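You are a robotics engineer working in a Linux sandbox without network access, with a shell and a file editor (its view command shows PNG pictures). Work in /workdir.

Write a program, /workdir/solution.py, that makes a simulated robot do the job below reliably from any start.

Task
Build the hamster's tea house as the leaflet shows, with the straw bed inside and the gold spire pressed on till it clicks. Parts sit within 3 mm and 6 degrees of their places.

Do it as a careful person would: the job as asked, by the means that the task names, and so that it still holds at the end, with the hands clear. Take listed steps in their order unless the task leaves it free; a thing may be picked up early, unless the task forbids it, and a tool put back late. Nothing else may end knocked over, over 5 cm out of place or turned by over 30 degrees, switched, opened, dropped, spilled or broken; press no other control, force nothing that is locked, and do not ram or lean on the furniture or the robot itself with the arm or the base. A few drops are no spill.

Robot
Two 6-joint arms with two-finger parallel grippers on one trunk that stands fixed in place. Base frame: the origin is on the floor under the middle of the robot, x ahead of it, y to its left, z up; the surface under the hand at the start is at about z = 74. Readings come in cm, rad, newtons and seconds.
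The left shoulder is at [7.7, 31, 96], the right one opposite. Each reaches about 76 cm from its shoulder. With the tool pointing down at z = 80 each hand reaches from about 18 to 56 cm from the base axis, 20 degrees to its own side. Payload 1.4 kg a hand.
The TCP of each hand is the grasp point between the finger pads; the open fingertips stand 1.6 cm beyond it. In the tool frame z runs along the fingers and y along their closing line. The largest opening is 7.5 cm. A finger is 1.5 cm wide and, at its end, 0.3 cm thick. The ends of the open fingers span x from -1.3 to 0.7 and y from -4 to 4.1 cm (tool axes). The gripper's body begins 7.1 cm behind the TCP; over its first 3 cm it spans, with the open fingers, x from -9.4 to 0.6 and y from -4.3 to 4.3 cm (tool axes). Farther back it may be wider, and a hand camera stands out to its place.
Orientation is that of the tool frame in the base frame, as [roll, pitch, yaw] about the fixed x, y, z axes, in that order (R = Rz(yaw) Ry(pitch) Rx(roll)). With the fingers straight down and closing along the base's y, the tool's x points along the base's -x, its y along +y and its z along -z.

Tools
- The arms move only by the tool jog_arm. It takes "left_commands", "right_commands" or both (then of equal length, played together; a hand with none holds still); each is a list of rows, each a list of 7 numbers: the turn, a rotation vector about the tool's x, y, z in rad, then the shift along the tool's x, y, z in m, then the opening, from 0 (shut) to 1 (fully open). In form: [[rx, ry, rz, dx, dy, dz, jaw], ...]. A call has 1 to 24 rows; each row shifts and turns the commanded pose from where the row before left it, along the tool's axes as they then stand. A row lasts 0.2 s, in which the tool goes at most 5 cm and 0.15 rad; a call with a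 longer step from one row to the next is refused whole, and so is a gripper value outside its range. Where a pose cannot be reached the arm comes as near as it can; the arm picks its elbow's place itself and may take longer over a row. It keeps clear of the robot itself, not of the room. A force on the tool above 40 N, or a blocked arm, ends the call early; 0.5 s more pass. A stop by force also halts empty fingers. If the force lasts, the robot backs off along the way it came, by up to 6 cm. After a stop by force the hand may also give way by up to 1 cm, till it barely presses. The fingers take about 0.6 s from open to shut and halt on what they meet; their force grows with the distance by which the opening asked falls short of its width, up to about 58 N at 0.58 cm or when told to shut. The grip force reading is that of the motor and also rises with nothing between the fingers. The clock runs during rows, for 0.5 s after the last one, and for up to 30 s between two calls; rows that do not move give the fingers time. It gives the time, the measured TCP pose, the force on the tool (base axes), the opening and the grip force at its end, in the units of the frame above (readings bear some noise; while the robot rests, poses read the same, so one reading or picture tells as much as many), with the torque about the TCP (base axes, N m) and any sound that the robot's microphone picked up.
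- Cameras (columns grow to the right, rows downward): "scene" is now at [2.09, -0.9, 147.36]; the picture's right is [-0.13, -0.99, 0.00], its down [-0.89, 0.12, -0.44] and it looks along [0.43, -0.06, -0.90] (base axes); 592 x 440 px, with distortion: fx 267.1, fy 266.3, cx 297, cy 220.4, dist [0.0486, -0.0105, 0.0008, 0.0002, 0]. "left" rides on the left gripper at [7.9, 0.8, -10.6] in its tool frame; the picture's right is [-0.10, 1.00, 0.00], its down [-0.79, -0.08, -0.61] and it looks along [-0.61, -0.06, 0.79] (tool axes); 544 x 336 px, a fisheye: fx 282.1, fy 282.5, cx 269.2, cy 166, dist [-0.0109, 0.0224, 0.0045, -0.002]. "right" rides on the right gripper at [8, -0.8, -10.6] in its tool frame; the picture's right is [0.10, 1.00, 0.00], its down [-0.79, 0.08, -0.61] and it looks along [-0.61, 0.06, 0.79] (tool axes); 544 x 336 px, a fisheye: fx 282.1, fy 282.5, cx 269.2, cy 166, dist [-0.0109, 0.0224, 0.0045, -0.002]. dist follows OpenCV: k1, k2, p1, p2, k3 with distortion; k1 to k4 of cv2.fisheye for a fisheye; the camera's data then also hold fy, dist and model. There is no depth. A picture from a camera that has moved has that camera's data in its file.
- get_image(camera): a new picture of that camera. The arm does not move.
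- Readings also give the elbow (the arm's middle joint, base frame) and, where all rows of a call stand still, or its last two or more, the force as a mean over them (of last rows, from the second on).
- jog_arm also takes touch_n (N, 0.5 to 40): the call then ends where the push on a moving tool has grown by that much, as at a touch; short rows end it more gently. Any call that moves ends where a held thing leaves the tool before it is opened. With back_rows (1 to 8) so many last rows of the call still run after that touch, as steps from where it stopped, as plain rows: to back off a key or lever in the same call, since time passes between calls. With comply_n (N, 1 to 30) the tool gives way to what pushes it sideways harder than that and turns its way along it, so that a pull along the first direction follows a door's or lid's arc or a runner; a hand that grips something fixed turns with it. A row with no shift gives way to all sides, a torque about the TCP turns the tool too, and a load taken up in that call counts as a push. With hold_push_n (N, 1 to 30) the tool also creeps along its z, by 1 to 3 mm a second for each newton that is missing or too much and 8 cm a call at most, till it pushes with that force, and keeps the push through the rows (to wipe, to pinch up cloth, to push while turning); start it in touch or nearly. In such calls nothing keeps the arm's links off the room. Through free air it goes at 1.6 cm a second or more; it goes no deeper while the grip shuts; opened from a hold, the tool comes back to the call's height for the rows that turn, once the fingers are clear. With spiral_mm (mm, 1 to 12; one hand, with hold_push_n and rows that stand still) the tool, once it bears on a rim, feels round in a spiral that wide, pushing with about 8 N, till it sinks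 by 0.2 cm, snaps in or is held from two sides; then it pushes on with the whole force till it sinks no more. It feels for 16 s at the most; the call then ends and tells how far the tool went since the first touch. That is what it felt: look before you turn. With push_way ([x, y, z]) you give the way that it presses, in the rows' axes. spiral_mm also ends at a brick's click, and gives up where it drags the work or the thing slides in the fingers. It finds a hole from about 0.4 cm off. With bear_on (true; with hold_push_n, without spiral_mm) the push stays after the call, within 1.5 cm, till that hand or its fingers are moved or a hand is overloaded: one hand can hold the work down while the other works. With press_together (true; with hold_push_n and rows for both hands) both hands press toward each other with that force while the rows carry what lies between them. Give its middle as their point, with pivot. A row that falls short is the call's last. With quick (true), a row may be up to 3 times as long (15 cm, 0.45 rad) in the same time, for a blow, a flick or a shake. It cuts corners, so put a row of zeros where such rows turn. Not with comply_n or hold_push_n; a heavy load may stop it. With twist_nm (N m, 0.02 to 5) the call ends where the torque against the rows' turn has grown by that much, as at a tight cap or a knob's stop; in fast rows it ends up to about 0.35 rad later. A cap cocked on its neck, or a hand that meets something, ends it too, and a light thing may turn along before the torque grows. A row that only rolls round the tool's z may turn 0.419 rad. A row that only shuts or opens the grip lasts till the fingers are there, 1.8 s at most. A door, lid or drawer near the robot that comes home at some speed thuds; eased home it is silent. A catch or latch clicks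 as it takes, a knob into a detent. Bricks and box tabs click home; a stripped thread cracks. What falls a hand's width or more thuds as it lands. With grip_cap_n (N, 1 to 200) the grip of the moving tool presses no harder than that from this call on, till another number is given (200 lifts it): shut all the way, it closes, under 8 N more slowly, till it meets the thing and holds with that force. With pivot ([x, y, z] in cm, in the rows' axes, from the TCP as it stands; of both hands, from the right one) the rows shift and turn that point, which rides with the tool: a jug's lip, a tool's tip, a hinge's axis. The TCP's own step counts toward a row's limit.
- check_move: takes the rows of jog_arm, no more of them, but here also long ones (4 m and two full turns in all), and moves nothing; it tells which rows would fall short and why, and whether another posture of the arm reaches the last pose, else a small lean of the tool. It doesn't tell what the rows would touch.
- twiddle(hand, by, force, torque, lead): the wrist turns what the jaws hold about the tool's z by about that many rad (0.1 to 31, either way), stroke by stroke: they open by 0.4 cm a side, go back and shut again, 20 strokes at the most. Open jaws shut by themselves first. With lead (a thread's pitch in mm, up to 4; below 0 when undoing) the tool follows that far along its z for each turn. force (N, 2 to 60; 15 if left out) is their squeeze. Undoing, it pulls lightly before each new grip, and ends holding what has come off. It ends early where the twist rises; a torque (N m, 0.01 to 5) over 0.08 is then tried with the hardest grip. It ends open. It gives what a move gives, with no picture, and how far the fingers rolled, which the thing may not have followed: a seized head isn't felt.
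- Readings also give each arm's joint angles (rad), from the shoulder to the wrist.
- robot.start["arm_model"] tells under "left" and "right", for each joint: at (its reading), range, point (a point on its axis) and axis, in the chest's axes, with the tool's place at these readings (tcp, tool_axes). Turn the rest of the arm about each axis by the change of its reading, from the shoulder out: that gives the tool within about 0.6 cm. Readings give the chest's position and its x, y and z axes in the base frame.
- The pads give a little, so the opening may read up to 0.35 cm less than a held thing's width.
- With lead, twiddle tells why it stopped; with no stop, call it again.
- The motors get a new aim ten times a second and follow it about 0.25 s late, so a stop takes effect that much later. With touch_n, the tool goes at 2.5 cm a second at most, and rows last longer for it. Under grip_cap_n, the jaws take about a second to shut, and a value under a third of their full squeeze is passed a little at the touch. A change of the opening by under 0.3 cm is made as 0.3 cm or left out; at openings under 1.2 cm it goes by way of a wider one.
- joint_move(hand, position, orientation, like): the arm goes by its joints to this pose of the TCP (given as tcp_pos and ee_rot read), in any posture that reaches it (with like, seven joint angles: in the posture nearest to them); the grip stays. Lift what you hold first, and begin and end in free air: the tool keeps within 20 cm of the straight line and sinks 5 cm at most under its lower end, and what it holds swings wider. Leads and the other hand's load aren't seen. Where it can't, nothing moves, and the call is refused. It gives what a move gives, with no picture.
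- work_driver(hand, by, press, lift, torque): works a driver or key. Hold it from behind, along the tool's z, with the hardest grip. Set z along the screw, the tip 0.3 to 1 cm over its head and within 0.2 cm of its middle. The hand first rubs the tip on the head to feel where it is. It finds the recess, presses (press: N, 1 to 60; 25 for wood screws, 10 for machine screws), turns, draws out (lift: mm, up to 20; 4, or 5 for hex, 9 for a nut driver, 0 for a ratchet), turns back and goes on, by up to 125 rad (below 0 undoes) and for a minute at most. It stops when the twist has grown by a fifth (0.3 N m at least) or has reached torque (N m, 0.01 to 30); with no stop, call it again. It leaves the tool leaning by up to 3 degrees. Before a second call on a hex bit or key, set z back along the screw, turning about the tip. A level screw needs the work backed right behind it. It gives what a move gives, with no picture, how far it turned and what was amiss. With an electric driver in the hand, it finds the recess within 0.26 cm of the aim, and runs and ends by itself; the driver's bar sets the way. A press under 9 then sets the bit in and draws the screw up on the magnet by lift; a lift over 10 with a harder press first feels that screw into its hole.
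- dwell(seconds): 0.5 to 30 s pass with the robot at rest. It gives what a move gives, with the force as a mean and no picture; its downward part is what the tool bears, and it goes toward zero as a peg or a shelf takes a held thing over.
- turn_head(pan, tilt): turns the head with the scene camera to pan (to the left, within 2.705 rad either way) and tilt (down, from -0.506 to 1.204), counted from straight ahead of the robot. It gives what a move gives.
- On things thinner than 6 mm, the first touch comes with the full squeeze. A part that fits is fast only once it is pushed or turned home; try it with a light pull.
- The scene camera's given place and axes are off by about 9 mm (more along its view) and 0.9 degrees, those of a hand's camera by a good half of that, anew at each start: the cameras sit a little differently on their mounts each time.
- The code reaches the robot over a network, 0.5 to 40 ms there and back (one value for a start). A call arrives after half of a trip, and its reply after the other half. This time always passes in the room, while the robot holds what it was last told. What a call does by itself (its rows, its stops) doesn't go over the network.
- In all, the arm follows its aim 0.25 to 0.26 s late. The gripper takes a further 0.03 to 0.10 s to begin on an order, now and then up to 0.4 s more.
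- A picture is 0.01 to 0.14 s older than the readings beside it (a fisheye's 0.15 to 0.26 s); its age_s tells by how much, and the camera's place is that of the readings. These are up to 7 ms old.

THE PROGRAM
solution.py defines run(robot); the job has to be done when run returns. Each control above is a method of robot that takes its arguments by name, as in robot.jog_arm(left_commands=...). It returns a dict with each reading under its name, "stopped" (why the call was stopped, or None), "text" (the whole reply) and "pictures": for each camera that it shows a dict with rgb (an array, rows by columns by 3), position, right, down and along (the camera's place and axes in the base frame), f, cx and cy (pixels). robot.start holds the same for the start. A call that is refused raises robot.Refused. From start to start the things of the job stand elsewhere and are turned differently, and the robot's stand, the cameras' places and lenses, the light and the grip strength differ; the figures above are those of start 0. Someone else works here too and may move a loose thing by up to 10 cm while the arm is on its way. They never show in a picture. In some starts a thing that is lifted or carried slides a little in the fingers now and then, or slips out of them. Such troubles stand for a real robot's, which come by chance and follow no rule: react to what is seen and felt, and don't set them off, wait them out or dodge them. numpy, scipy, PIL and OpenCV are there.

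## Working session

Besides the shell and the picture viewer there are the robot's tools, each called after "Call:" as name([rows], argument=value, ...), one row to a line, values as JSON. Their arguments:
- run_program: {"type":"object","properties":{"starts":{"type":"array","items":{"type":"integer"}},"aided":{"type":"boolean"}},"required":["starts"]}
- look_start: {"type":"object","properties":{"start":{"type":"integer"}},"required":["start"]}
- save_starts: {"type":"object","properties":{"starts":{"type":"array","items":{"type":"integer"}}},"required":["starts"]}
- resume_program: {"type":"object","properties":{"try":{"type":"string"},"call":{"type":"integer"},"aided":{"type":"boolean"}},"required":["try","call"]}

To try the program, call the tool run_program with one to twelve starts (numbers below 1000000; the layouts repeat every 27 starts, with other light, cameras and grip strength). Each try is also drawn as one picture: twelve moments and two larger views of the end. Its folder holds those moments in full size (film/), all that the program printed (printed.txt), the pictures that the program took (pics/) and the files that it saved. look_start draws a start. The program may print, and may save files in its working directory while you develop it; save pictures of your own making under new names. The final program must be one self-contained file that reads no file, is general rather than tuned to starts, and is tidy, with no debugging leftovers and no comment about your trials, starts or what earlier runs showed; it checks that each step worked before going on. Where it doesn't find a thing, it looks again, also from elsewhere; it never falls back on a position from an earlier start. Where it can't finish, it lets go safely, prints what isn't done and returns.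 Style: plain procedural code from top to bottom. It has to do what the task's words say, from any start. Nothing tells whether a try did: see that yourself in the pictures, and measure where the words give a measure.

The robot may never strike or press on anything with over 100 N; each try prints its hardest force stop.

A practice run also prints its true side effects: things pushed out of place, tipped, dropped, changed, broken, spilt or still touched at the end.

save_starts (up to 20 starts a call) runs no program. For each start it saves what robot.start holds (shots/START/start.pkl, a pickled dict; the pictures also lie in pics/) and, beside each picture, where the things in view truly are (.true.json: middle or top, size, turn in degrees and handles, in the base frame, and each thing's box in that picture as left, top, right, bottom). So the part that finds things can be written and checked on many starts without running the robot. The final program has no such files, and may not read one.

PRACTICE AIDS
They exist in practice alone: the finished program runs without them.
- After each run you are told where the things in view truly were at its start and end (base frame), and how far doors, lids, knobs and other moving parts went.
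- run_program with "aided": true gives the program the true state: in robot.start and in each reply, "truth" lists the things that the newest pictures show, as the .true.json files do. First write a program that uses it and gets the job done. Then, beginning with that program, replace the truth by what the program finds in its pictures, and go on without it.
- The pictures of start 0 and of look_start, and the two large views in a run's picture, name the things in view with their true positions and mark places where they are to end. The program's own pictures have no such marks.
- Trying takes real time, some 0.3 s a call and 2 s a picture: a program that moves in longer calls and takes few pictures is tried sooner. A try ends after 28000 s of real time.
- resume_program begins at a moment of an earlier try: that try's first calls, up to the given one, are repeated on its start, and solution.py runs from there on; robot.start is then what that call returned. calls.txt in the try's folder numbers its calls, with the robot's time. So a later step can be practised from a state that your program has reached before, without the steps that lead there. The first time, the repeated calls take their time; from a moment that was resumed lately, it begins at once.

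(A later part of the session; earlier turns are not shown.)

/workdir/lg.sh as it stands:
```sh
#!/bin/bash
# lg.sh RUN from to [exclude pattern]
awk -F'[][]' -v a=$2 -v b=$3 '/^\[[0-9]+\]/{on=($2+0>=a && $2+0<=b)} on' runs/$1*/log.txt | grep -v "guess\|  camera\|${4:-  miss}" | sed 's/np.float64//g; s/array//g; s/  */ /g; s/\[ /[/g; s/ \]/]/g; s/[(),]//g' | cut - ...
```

View /workdir/v/a.png

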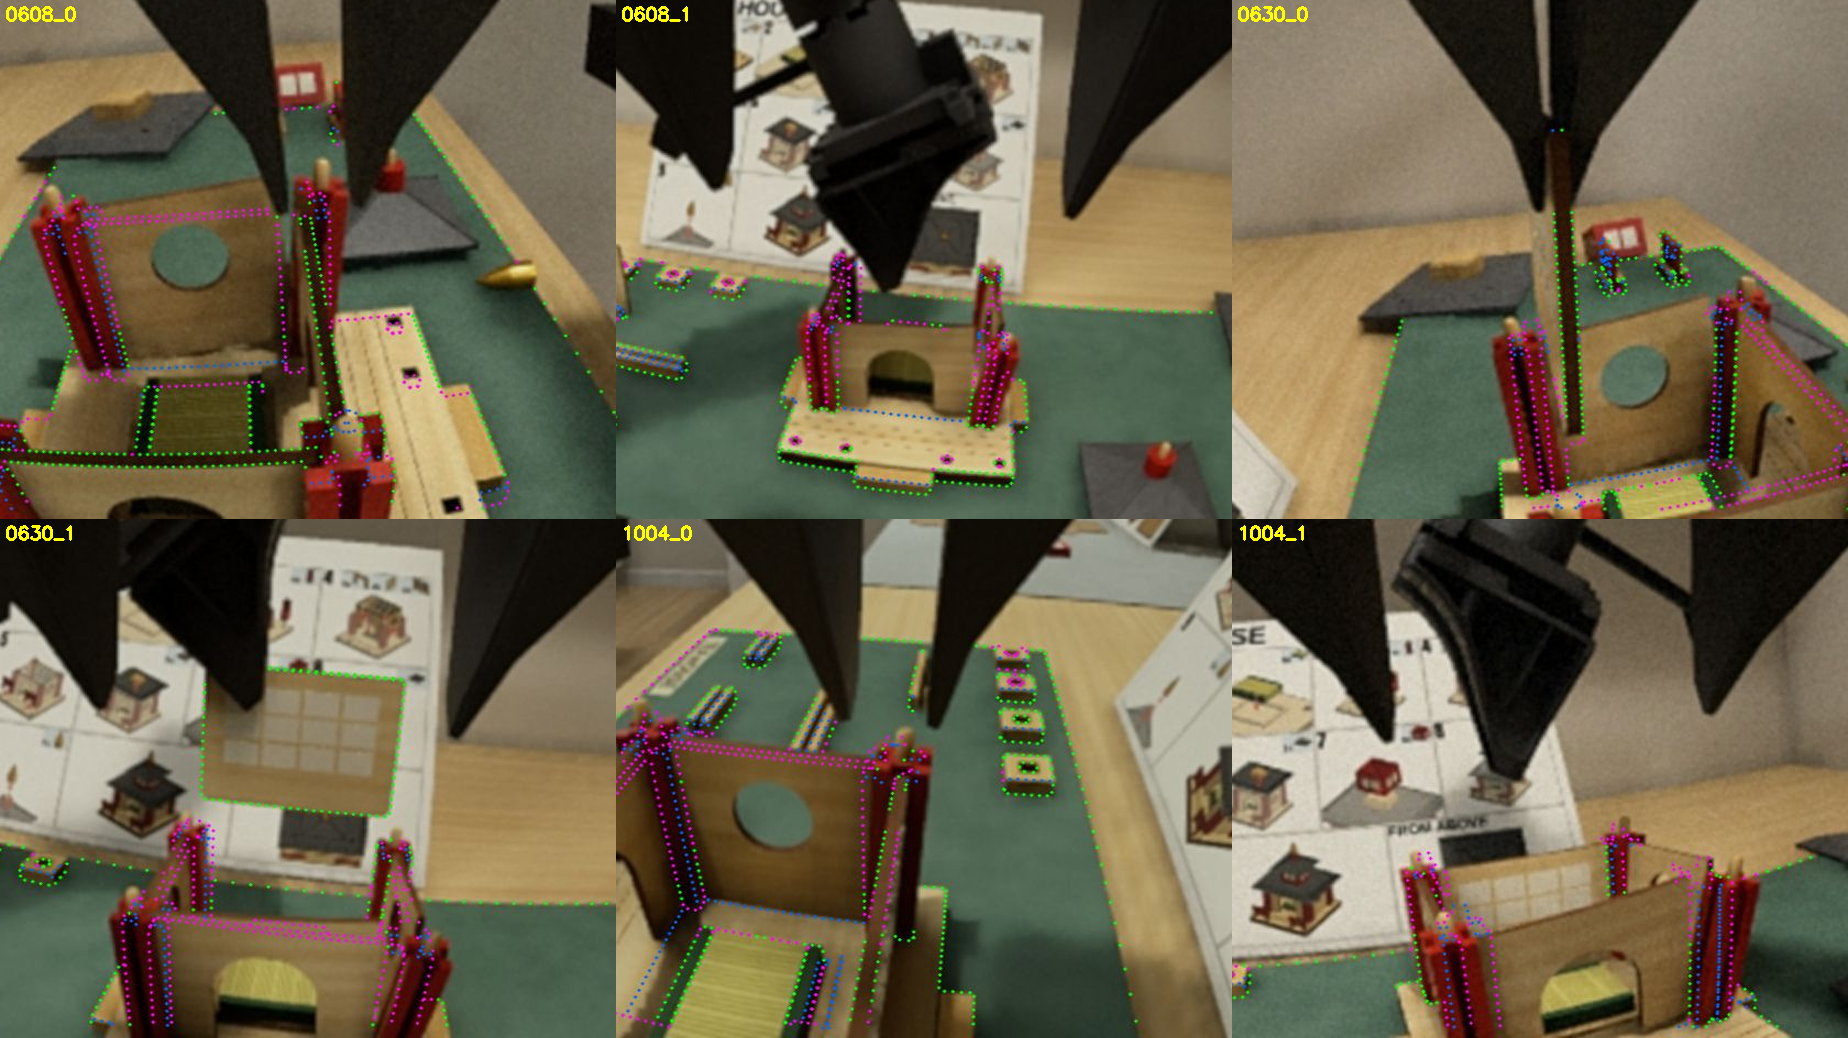

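```bash
cd /workdir && ./lg.sh 042_start306 550 608 'miss \|widen\|stuck' 170; ls runs/042_start306 | grep "o_0[45]" | tr '\n' ' '
```

```text
[550] gap 0.34 force 34.00
[551] left follow 7 dq [0. 7. -5. 4. 1. -0.] t [-0.74 23.34 9.89]
[552] right follow 17 dq [-0. -2. -3. -3. -0. -2.] t [-20.33 -35.97 23.45]
[553] left follow 14 dq [-4. -3. 21. -7. -4. -6.] t [-3.04 1.73 16.52]
[554] watch t [-23.07 -0.26 27.68] r [0. 147. 0.]
[555] right follow 15 dq [-2. -13. -4. 7. 3. 6.] t [-23.18 -0.46 28.06]
[559] look ['left' 0.6 [0.15 0.11 -0.1  0.41 -0.24 0.05] 'right' 0.72 [-0.13 -0.02 -0.04 -0.36 -0.14 0.17]]
[559] part wall 0.86 [-0. -0.01 -0.02 0.03 -0. 0.12] t [-3.06 -0.09 9.77] r [0.4 -0. -1.1]
[559] line up True 0 [0.36 0.09 0.03 -0.4 0.04 1.14]
[564] look ['left' 0.6 [0.02 0.06 -0.01 0.04 -0.02 0.13] 'right' 0.75 [-0.03 0.  -0.02 -0.01 -0.06 0.]]
[564] part wall 0.78 [0. 0. 0. -0.03 0.06 -0.01] t [-2.61 0.1 9.82] r [0.5 -0.2 -0.2]
[564] line up True 1 [-0.09 -0.1 -0.02 -0.45 0.22 0.2]
[564] line up False 0 [-0.01 -0.17 -0.97 -0.81 -0.2 0.2]
[565] left follow 3 dq [0. 13. -11. 12. 3. 2.] t [-2.69 2. 15.08]
[579] look ['left' 0.65 [-0.07 0.02 0.01 -0.03 -0.07 -0.04] 'right' 0.74 [-0.02 0.04 -0.02 -0.02 -0.03 0.02]]
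[579] part wall 0.90 [0. -0. -0.01 0.02 -0.06 0.01] t [-2.99 -0. 8.43] r [-0.2 0.3 0.]
[579] line up False 1 [0.37 -0.07 0.42 -0.13 -0.75 0.]
[585] look ['left' 0.64 [0.05 -0.03 0.01 -0.04 -0.03 0.02] 'right' 0.74 [-0.01 0.01 -0.01 -0.01 -0.02 -0.01]]
[585] part wall 0.79 [0. -0. -0.01 0.02 0.01 0.01] t [-2.51 -0.06 8.98] r [-0.6 -1.1 0.1]
[585] line up False 2 [-0.11 -0.01 -0.13 0.22 0.7 -0.11]
[585] lower 5.78 [-0.19 0.06 -5.78 0.58 1.11 -0.11] F [-0.5 0.7 -0.8]
[586] lower 5.59 [-0.15 0.06 -5.59 0.56 0.89 -0.19] F [-0.7 -0.2 -0.6]
[587] lower 5.60 [-0.14 -0.01 -5.6 0.43 0.66 -0.2] F [-4.7 4.2 -1.7]
[588] lower 5.51 [-0.08 0.06 -5.51 0.53 0.41 -0.06] F [1.2 0.4 0.4]
[589] lower 5.39 [0.02 0.11 -5.39 0.4 0.33 -0.05] F [2.9 -2.1 1.1]
[590] lower 5.00 [0.11 0.03 -5. -0.02 0.14 -0.05] F [-1.0 2.2 -0.8]
[591] lower 4.94 [0.02 -0.08 -4.94 -0.29 0.3 -0.12] F [-3.4 2.3 -1.5]
[592] lower 4.55 [0.02 -0.15 -4.55 -0.48 0.08 -0.19] F [-3.7 4.0 -0.2]
[593] lower 4.24 [-0. -0.1 -4.24 -0.55 -0.11 -0.12] F [-2.5 2.6 0.8]
[594] lower 3.16 [0.16 -0.13 -3.16 -1. -0.88 -0.11] F [-3.8 3.6 -0.7]
[595] lower 2.17 [-0.03 0.04 -2.17 -1.19 -1.06 -0.1] F [-2.0 1.6 0.6]
[596] lower 0.81 [-0.08 -0.12 -0.81 -0.6 -0.01 -0.12] F [7.5 -5.6 -0.4]
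[597] lower 0.46 [0. -0.08 -0.46 -0.67 -0.15 -0.03] F [-5.2 4.2 1.0]
[598] lower 0.17 [-0.12 -0.03 -0.17 -0.61 -0.11 -0.06] F [-4.1 2.6 0.5]
[599] lower -0.44 [0.03 -0.12 0.44 -1.04 -0.65 0.03] F [-3.8 3.2 -0.4]
[602] look ['left' 0.62 [0.02 -0.03 0.06 0.1  0.14 -0.17] 'right' 0.73 [0.01 -0.03 -0.  0.02 -0.02 -0.07]]
[602] part wall 0.86 [0. 0. -0. -0. -0.04 0.] t [-2.71 0.12 2.93] r [1.1 0.7 -0.2]
[602] lowered -0.27 [0.01 -0.12 0.27 -1.07 -0.68 0.15]
[605] left follow 6 dq [1. 0. -3. 4. 0. 0.] t [-2.53 1.91 13.67]
[608] look ['left' 0.51 [-0.1  -0.52 -0.05 -0.03 0.24 0.02] 'right' 0.66 [-0.01 -0.  -0.01 0.  -0.01 0.]]
[608] part wall 0.90 [-0.01 0. 0.02 -0.12 0.01 -0.43] t [-2.71 0. 1.22] r [-0.1 0. -0.4]
[608] placed 0.90 [0.01 -0. -0.02 0.12 -0.01 0.43]
[608] ===== step 8 wall robot t 820.90 real 1444.98 cpu 107.85
[608] plan left 5.82 open 2.56 lean 45.00 t [5.2 33.4 6.45] r [100.8 100.8 -41.8] to t [5.7 0. 3.2] r [0. 0. 0.] 5.2 2
o_0404_0.jpg o_0404_1.jpg o_0410_0.jpg o_0410_1.jpg o_0417_0.jpg o_0420_0.jpg o_0433_0.jpg o_0433_1.jpg o_0437_0.jpg o_0437_1.jpg o_0444_0.jpg o_0444_1.jpg o_0460_0.jpg o_0460_1.jpg o_0466_0.jpg o_0466_1.jpg o_0471_0.jpg o_0474_0.jpg o_0495_0.jpg o_0495_1.jpg o_0501_0.jpg o_0501_1.jpg o_0508_0.jpg o_0508_1.jpg o_0512_0.jpg o_0512_1.jpg o_0528_0.jpg o_0528_1.jpg o_0534_0.jpg o_0534_1.jpg o_0539_0.jpg o_0542_0.jpg o_0559_0.jpg o_0559_1.jpg o_0564_0.jpg o_0564_1.jpg o_0579_0.jpg o_0579_1.jpg o_0585_0.jpg o_0585_1.jpg 
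```

```bash
cd /workdir; ls; wc -l src/*; cat build.py; cat lg.sh; cat sm.sh
```

```text
HB.pkl
HB2.pkl
HB279.pkl
T.pkl
V.pkl
a1.txt
a2.txt
an10.py
an11.py
an12.py
an13.py
an14.py
an4.py
an5.py
an6.py
an7.py
an8.py
an9.py
b1.py
b2.py
b3.py
b4.py
b5.py
b6.py
b7.py
bl.py
bl2.py
bl3.py
bl4.py
build.py
c1.py
chk.py
dev_035.py
e1.py
e10.py
e11.py
e12.py
e2.py
e3.py
e4.py
e5.py
e6.py
e7.py
e8.py
e9.py
ed.py
exlib.py
f1.py
f2.py
f3.py
fake.py
final_034.py
g1.py
hb.py
hb2.py
hb3.py
hb4.py
hb5.py
hbr.py
head.py
hj.py
hs.py
kin.py
kin2.py
lab.py
last.py
lay.py
lg.sh
lim.py
log.pkl
log.txt
lw.py
m1.py
m2.py
m3.py
mj.py
mkck.py
mod.py
mont.py
mot.py
o306.py
off.py
osc.pkl
osc.py
ov.py
p273.py
p276.py
p276b.py
p276c.py
p276d.py
p276e.py
p279.py
par.py
pf.py
pf2.py
pf3.py
pf4.py
pf5.py
pics
pl.py
plot.py
pr.py
ps.py
q1.py
q2.py
q3.py
reach.py
rect.py
runs
s1.py
s2.py
s3.py
s4.py
s5.py
s6.py
shots
show.py
sm.sh
solution.py
sp.py
src
src_018
src_024
src_028
src_029
src_030
src_031
src_032
src_033
src_036
src_042
src_old1
st276.pkl
start0
sv.py
sv0.txt
sv1.txt
t1.py
t10.py
t11.py
t12.py
t13.py
t14.py
t15.py
t16.py
t17.py
t18.py
t19.py
t2.py
t20.py
t3.py
t4.py
t5.py
t6.py
t7.py
t8.py
t9.py
taps.pkl
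taps.py
taps2.py
tl.py
top.py
tr.py
tri.py
v
vis.py
w1.py
w2.py
w3.py
x1.py
x2.py
x3.py
x4.py
x5.py
x6.py
zm.py
zp.py
    70 src/dev.py
   100 src/p1_geo.py
   339 src/p2_vis.py
   164 src/p3_kit.py
   242 src/p4_arm.py
   409 src/p5_plan.py
   289 src/p6_see.py
   198 src/p7_pick.py
   247 src/p8_place.py
   219 src/p9_job.py
  2277 total
"""build.py [final] | [resume RUN CALL] [extra files]: makes solution.py from src/"""
import glob,sys,re,base64
def source(final=False,extra=()):
    out=[]
    for f in sorted(glob.glob('/workdir/src/p*.py')):
        s=open(f).read()
        if final: s=''.join(l for l in s.splitlines(True) if not l.rstrip().endswith('#D'))
        out.append(s.rstrip('\n')+'\n\n\n')
        if not final and 'p1_' in f: out.append(open('/workdir/src/dev.py').read()+'\n\n')
    for f in extra: out.append(open(f).read()+'\n\n')
    return ''.join(out).rstrip('\n')+'\n'
if __name__=='__main__':
    a=sys.argv[1:]
    if a[:1]==['final']: s=source(True)
    elif a[:1]==['resume']:
        ck=glob.glob('runs/%s*/ck_%04d.pkl'%(a[1],int(a[2])))[0]
        s=source(False,a[3:])+"\nDEV['resume'] = %r; DEV['n'] = %d\n"%(base64.b64encode(open(ck,'rb').read()),int(a[2]))
    else: s=source(False,a)
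    open('solution.py','w').write(s); compile(s,'solution.py','exec'); print(len(s.splitlines()),'lines')
#!/bin/bash
# lg.sh RUN from to [exclude pattern]
awk -F'[][]' -v a=$2 -v b=$3 '/^\[[0-9]+\]/{on=($2+0>=a && $2+0<=b)} on' runs/$1*/log.txt | grep -v "guess\|  camera\|${4:-  miss}" | sed 's/np.float64//g; s/array//g; s/  */ /g; s/\[ /[/g; s/ \]/]/g; s/[(),]//g' | cut -c1-${5:-170}
#!/bin/bash
# sm.sh RUN : calls per step and troubles
for d in runs/$1*; do echo -n "${d##*start}: "; awk '/=====/{n=substr($1,2)+0; if(p!="") printf "%d%s ", n-p, (k>1?"(x" k ")":""); p=n; k=0} /\] lowered/{k++} /TROUBLE|STOP|REFUSED/{t=t "\n      " substr($0,1,110)} END{print "| real " r t} /===== end/{r=$(NF-2)}' $d/log.txt | head -${2:-8}; done
```

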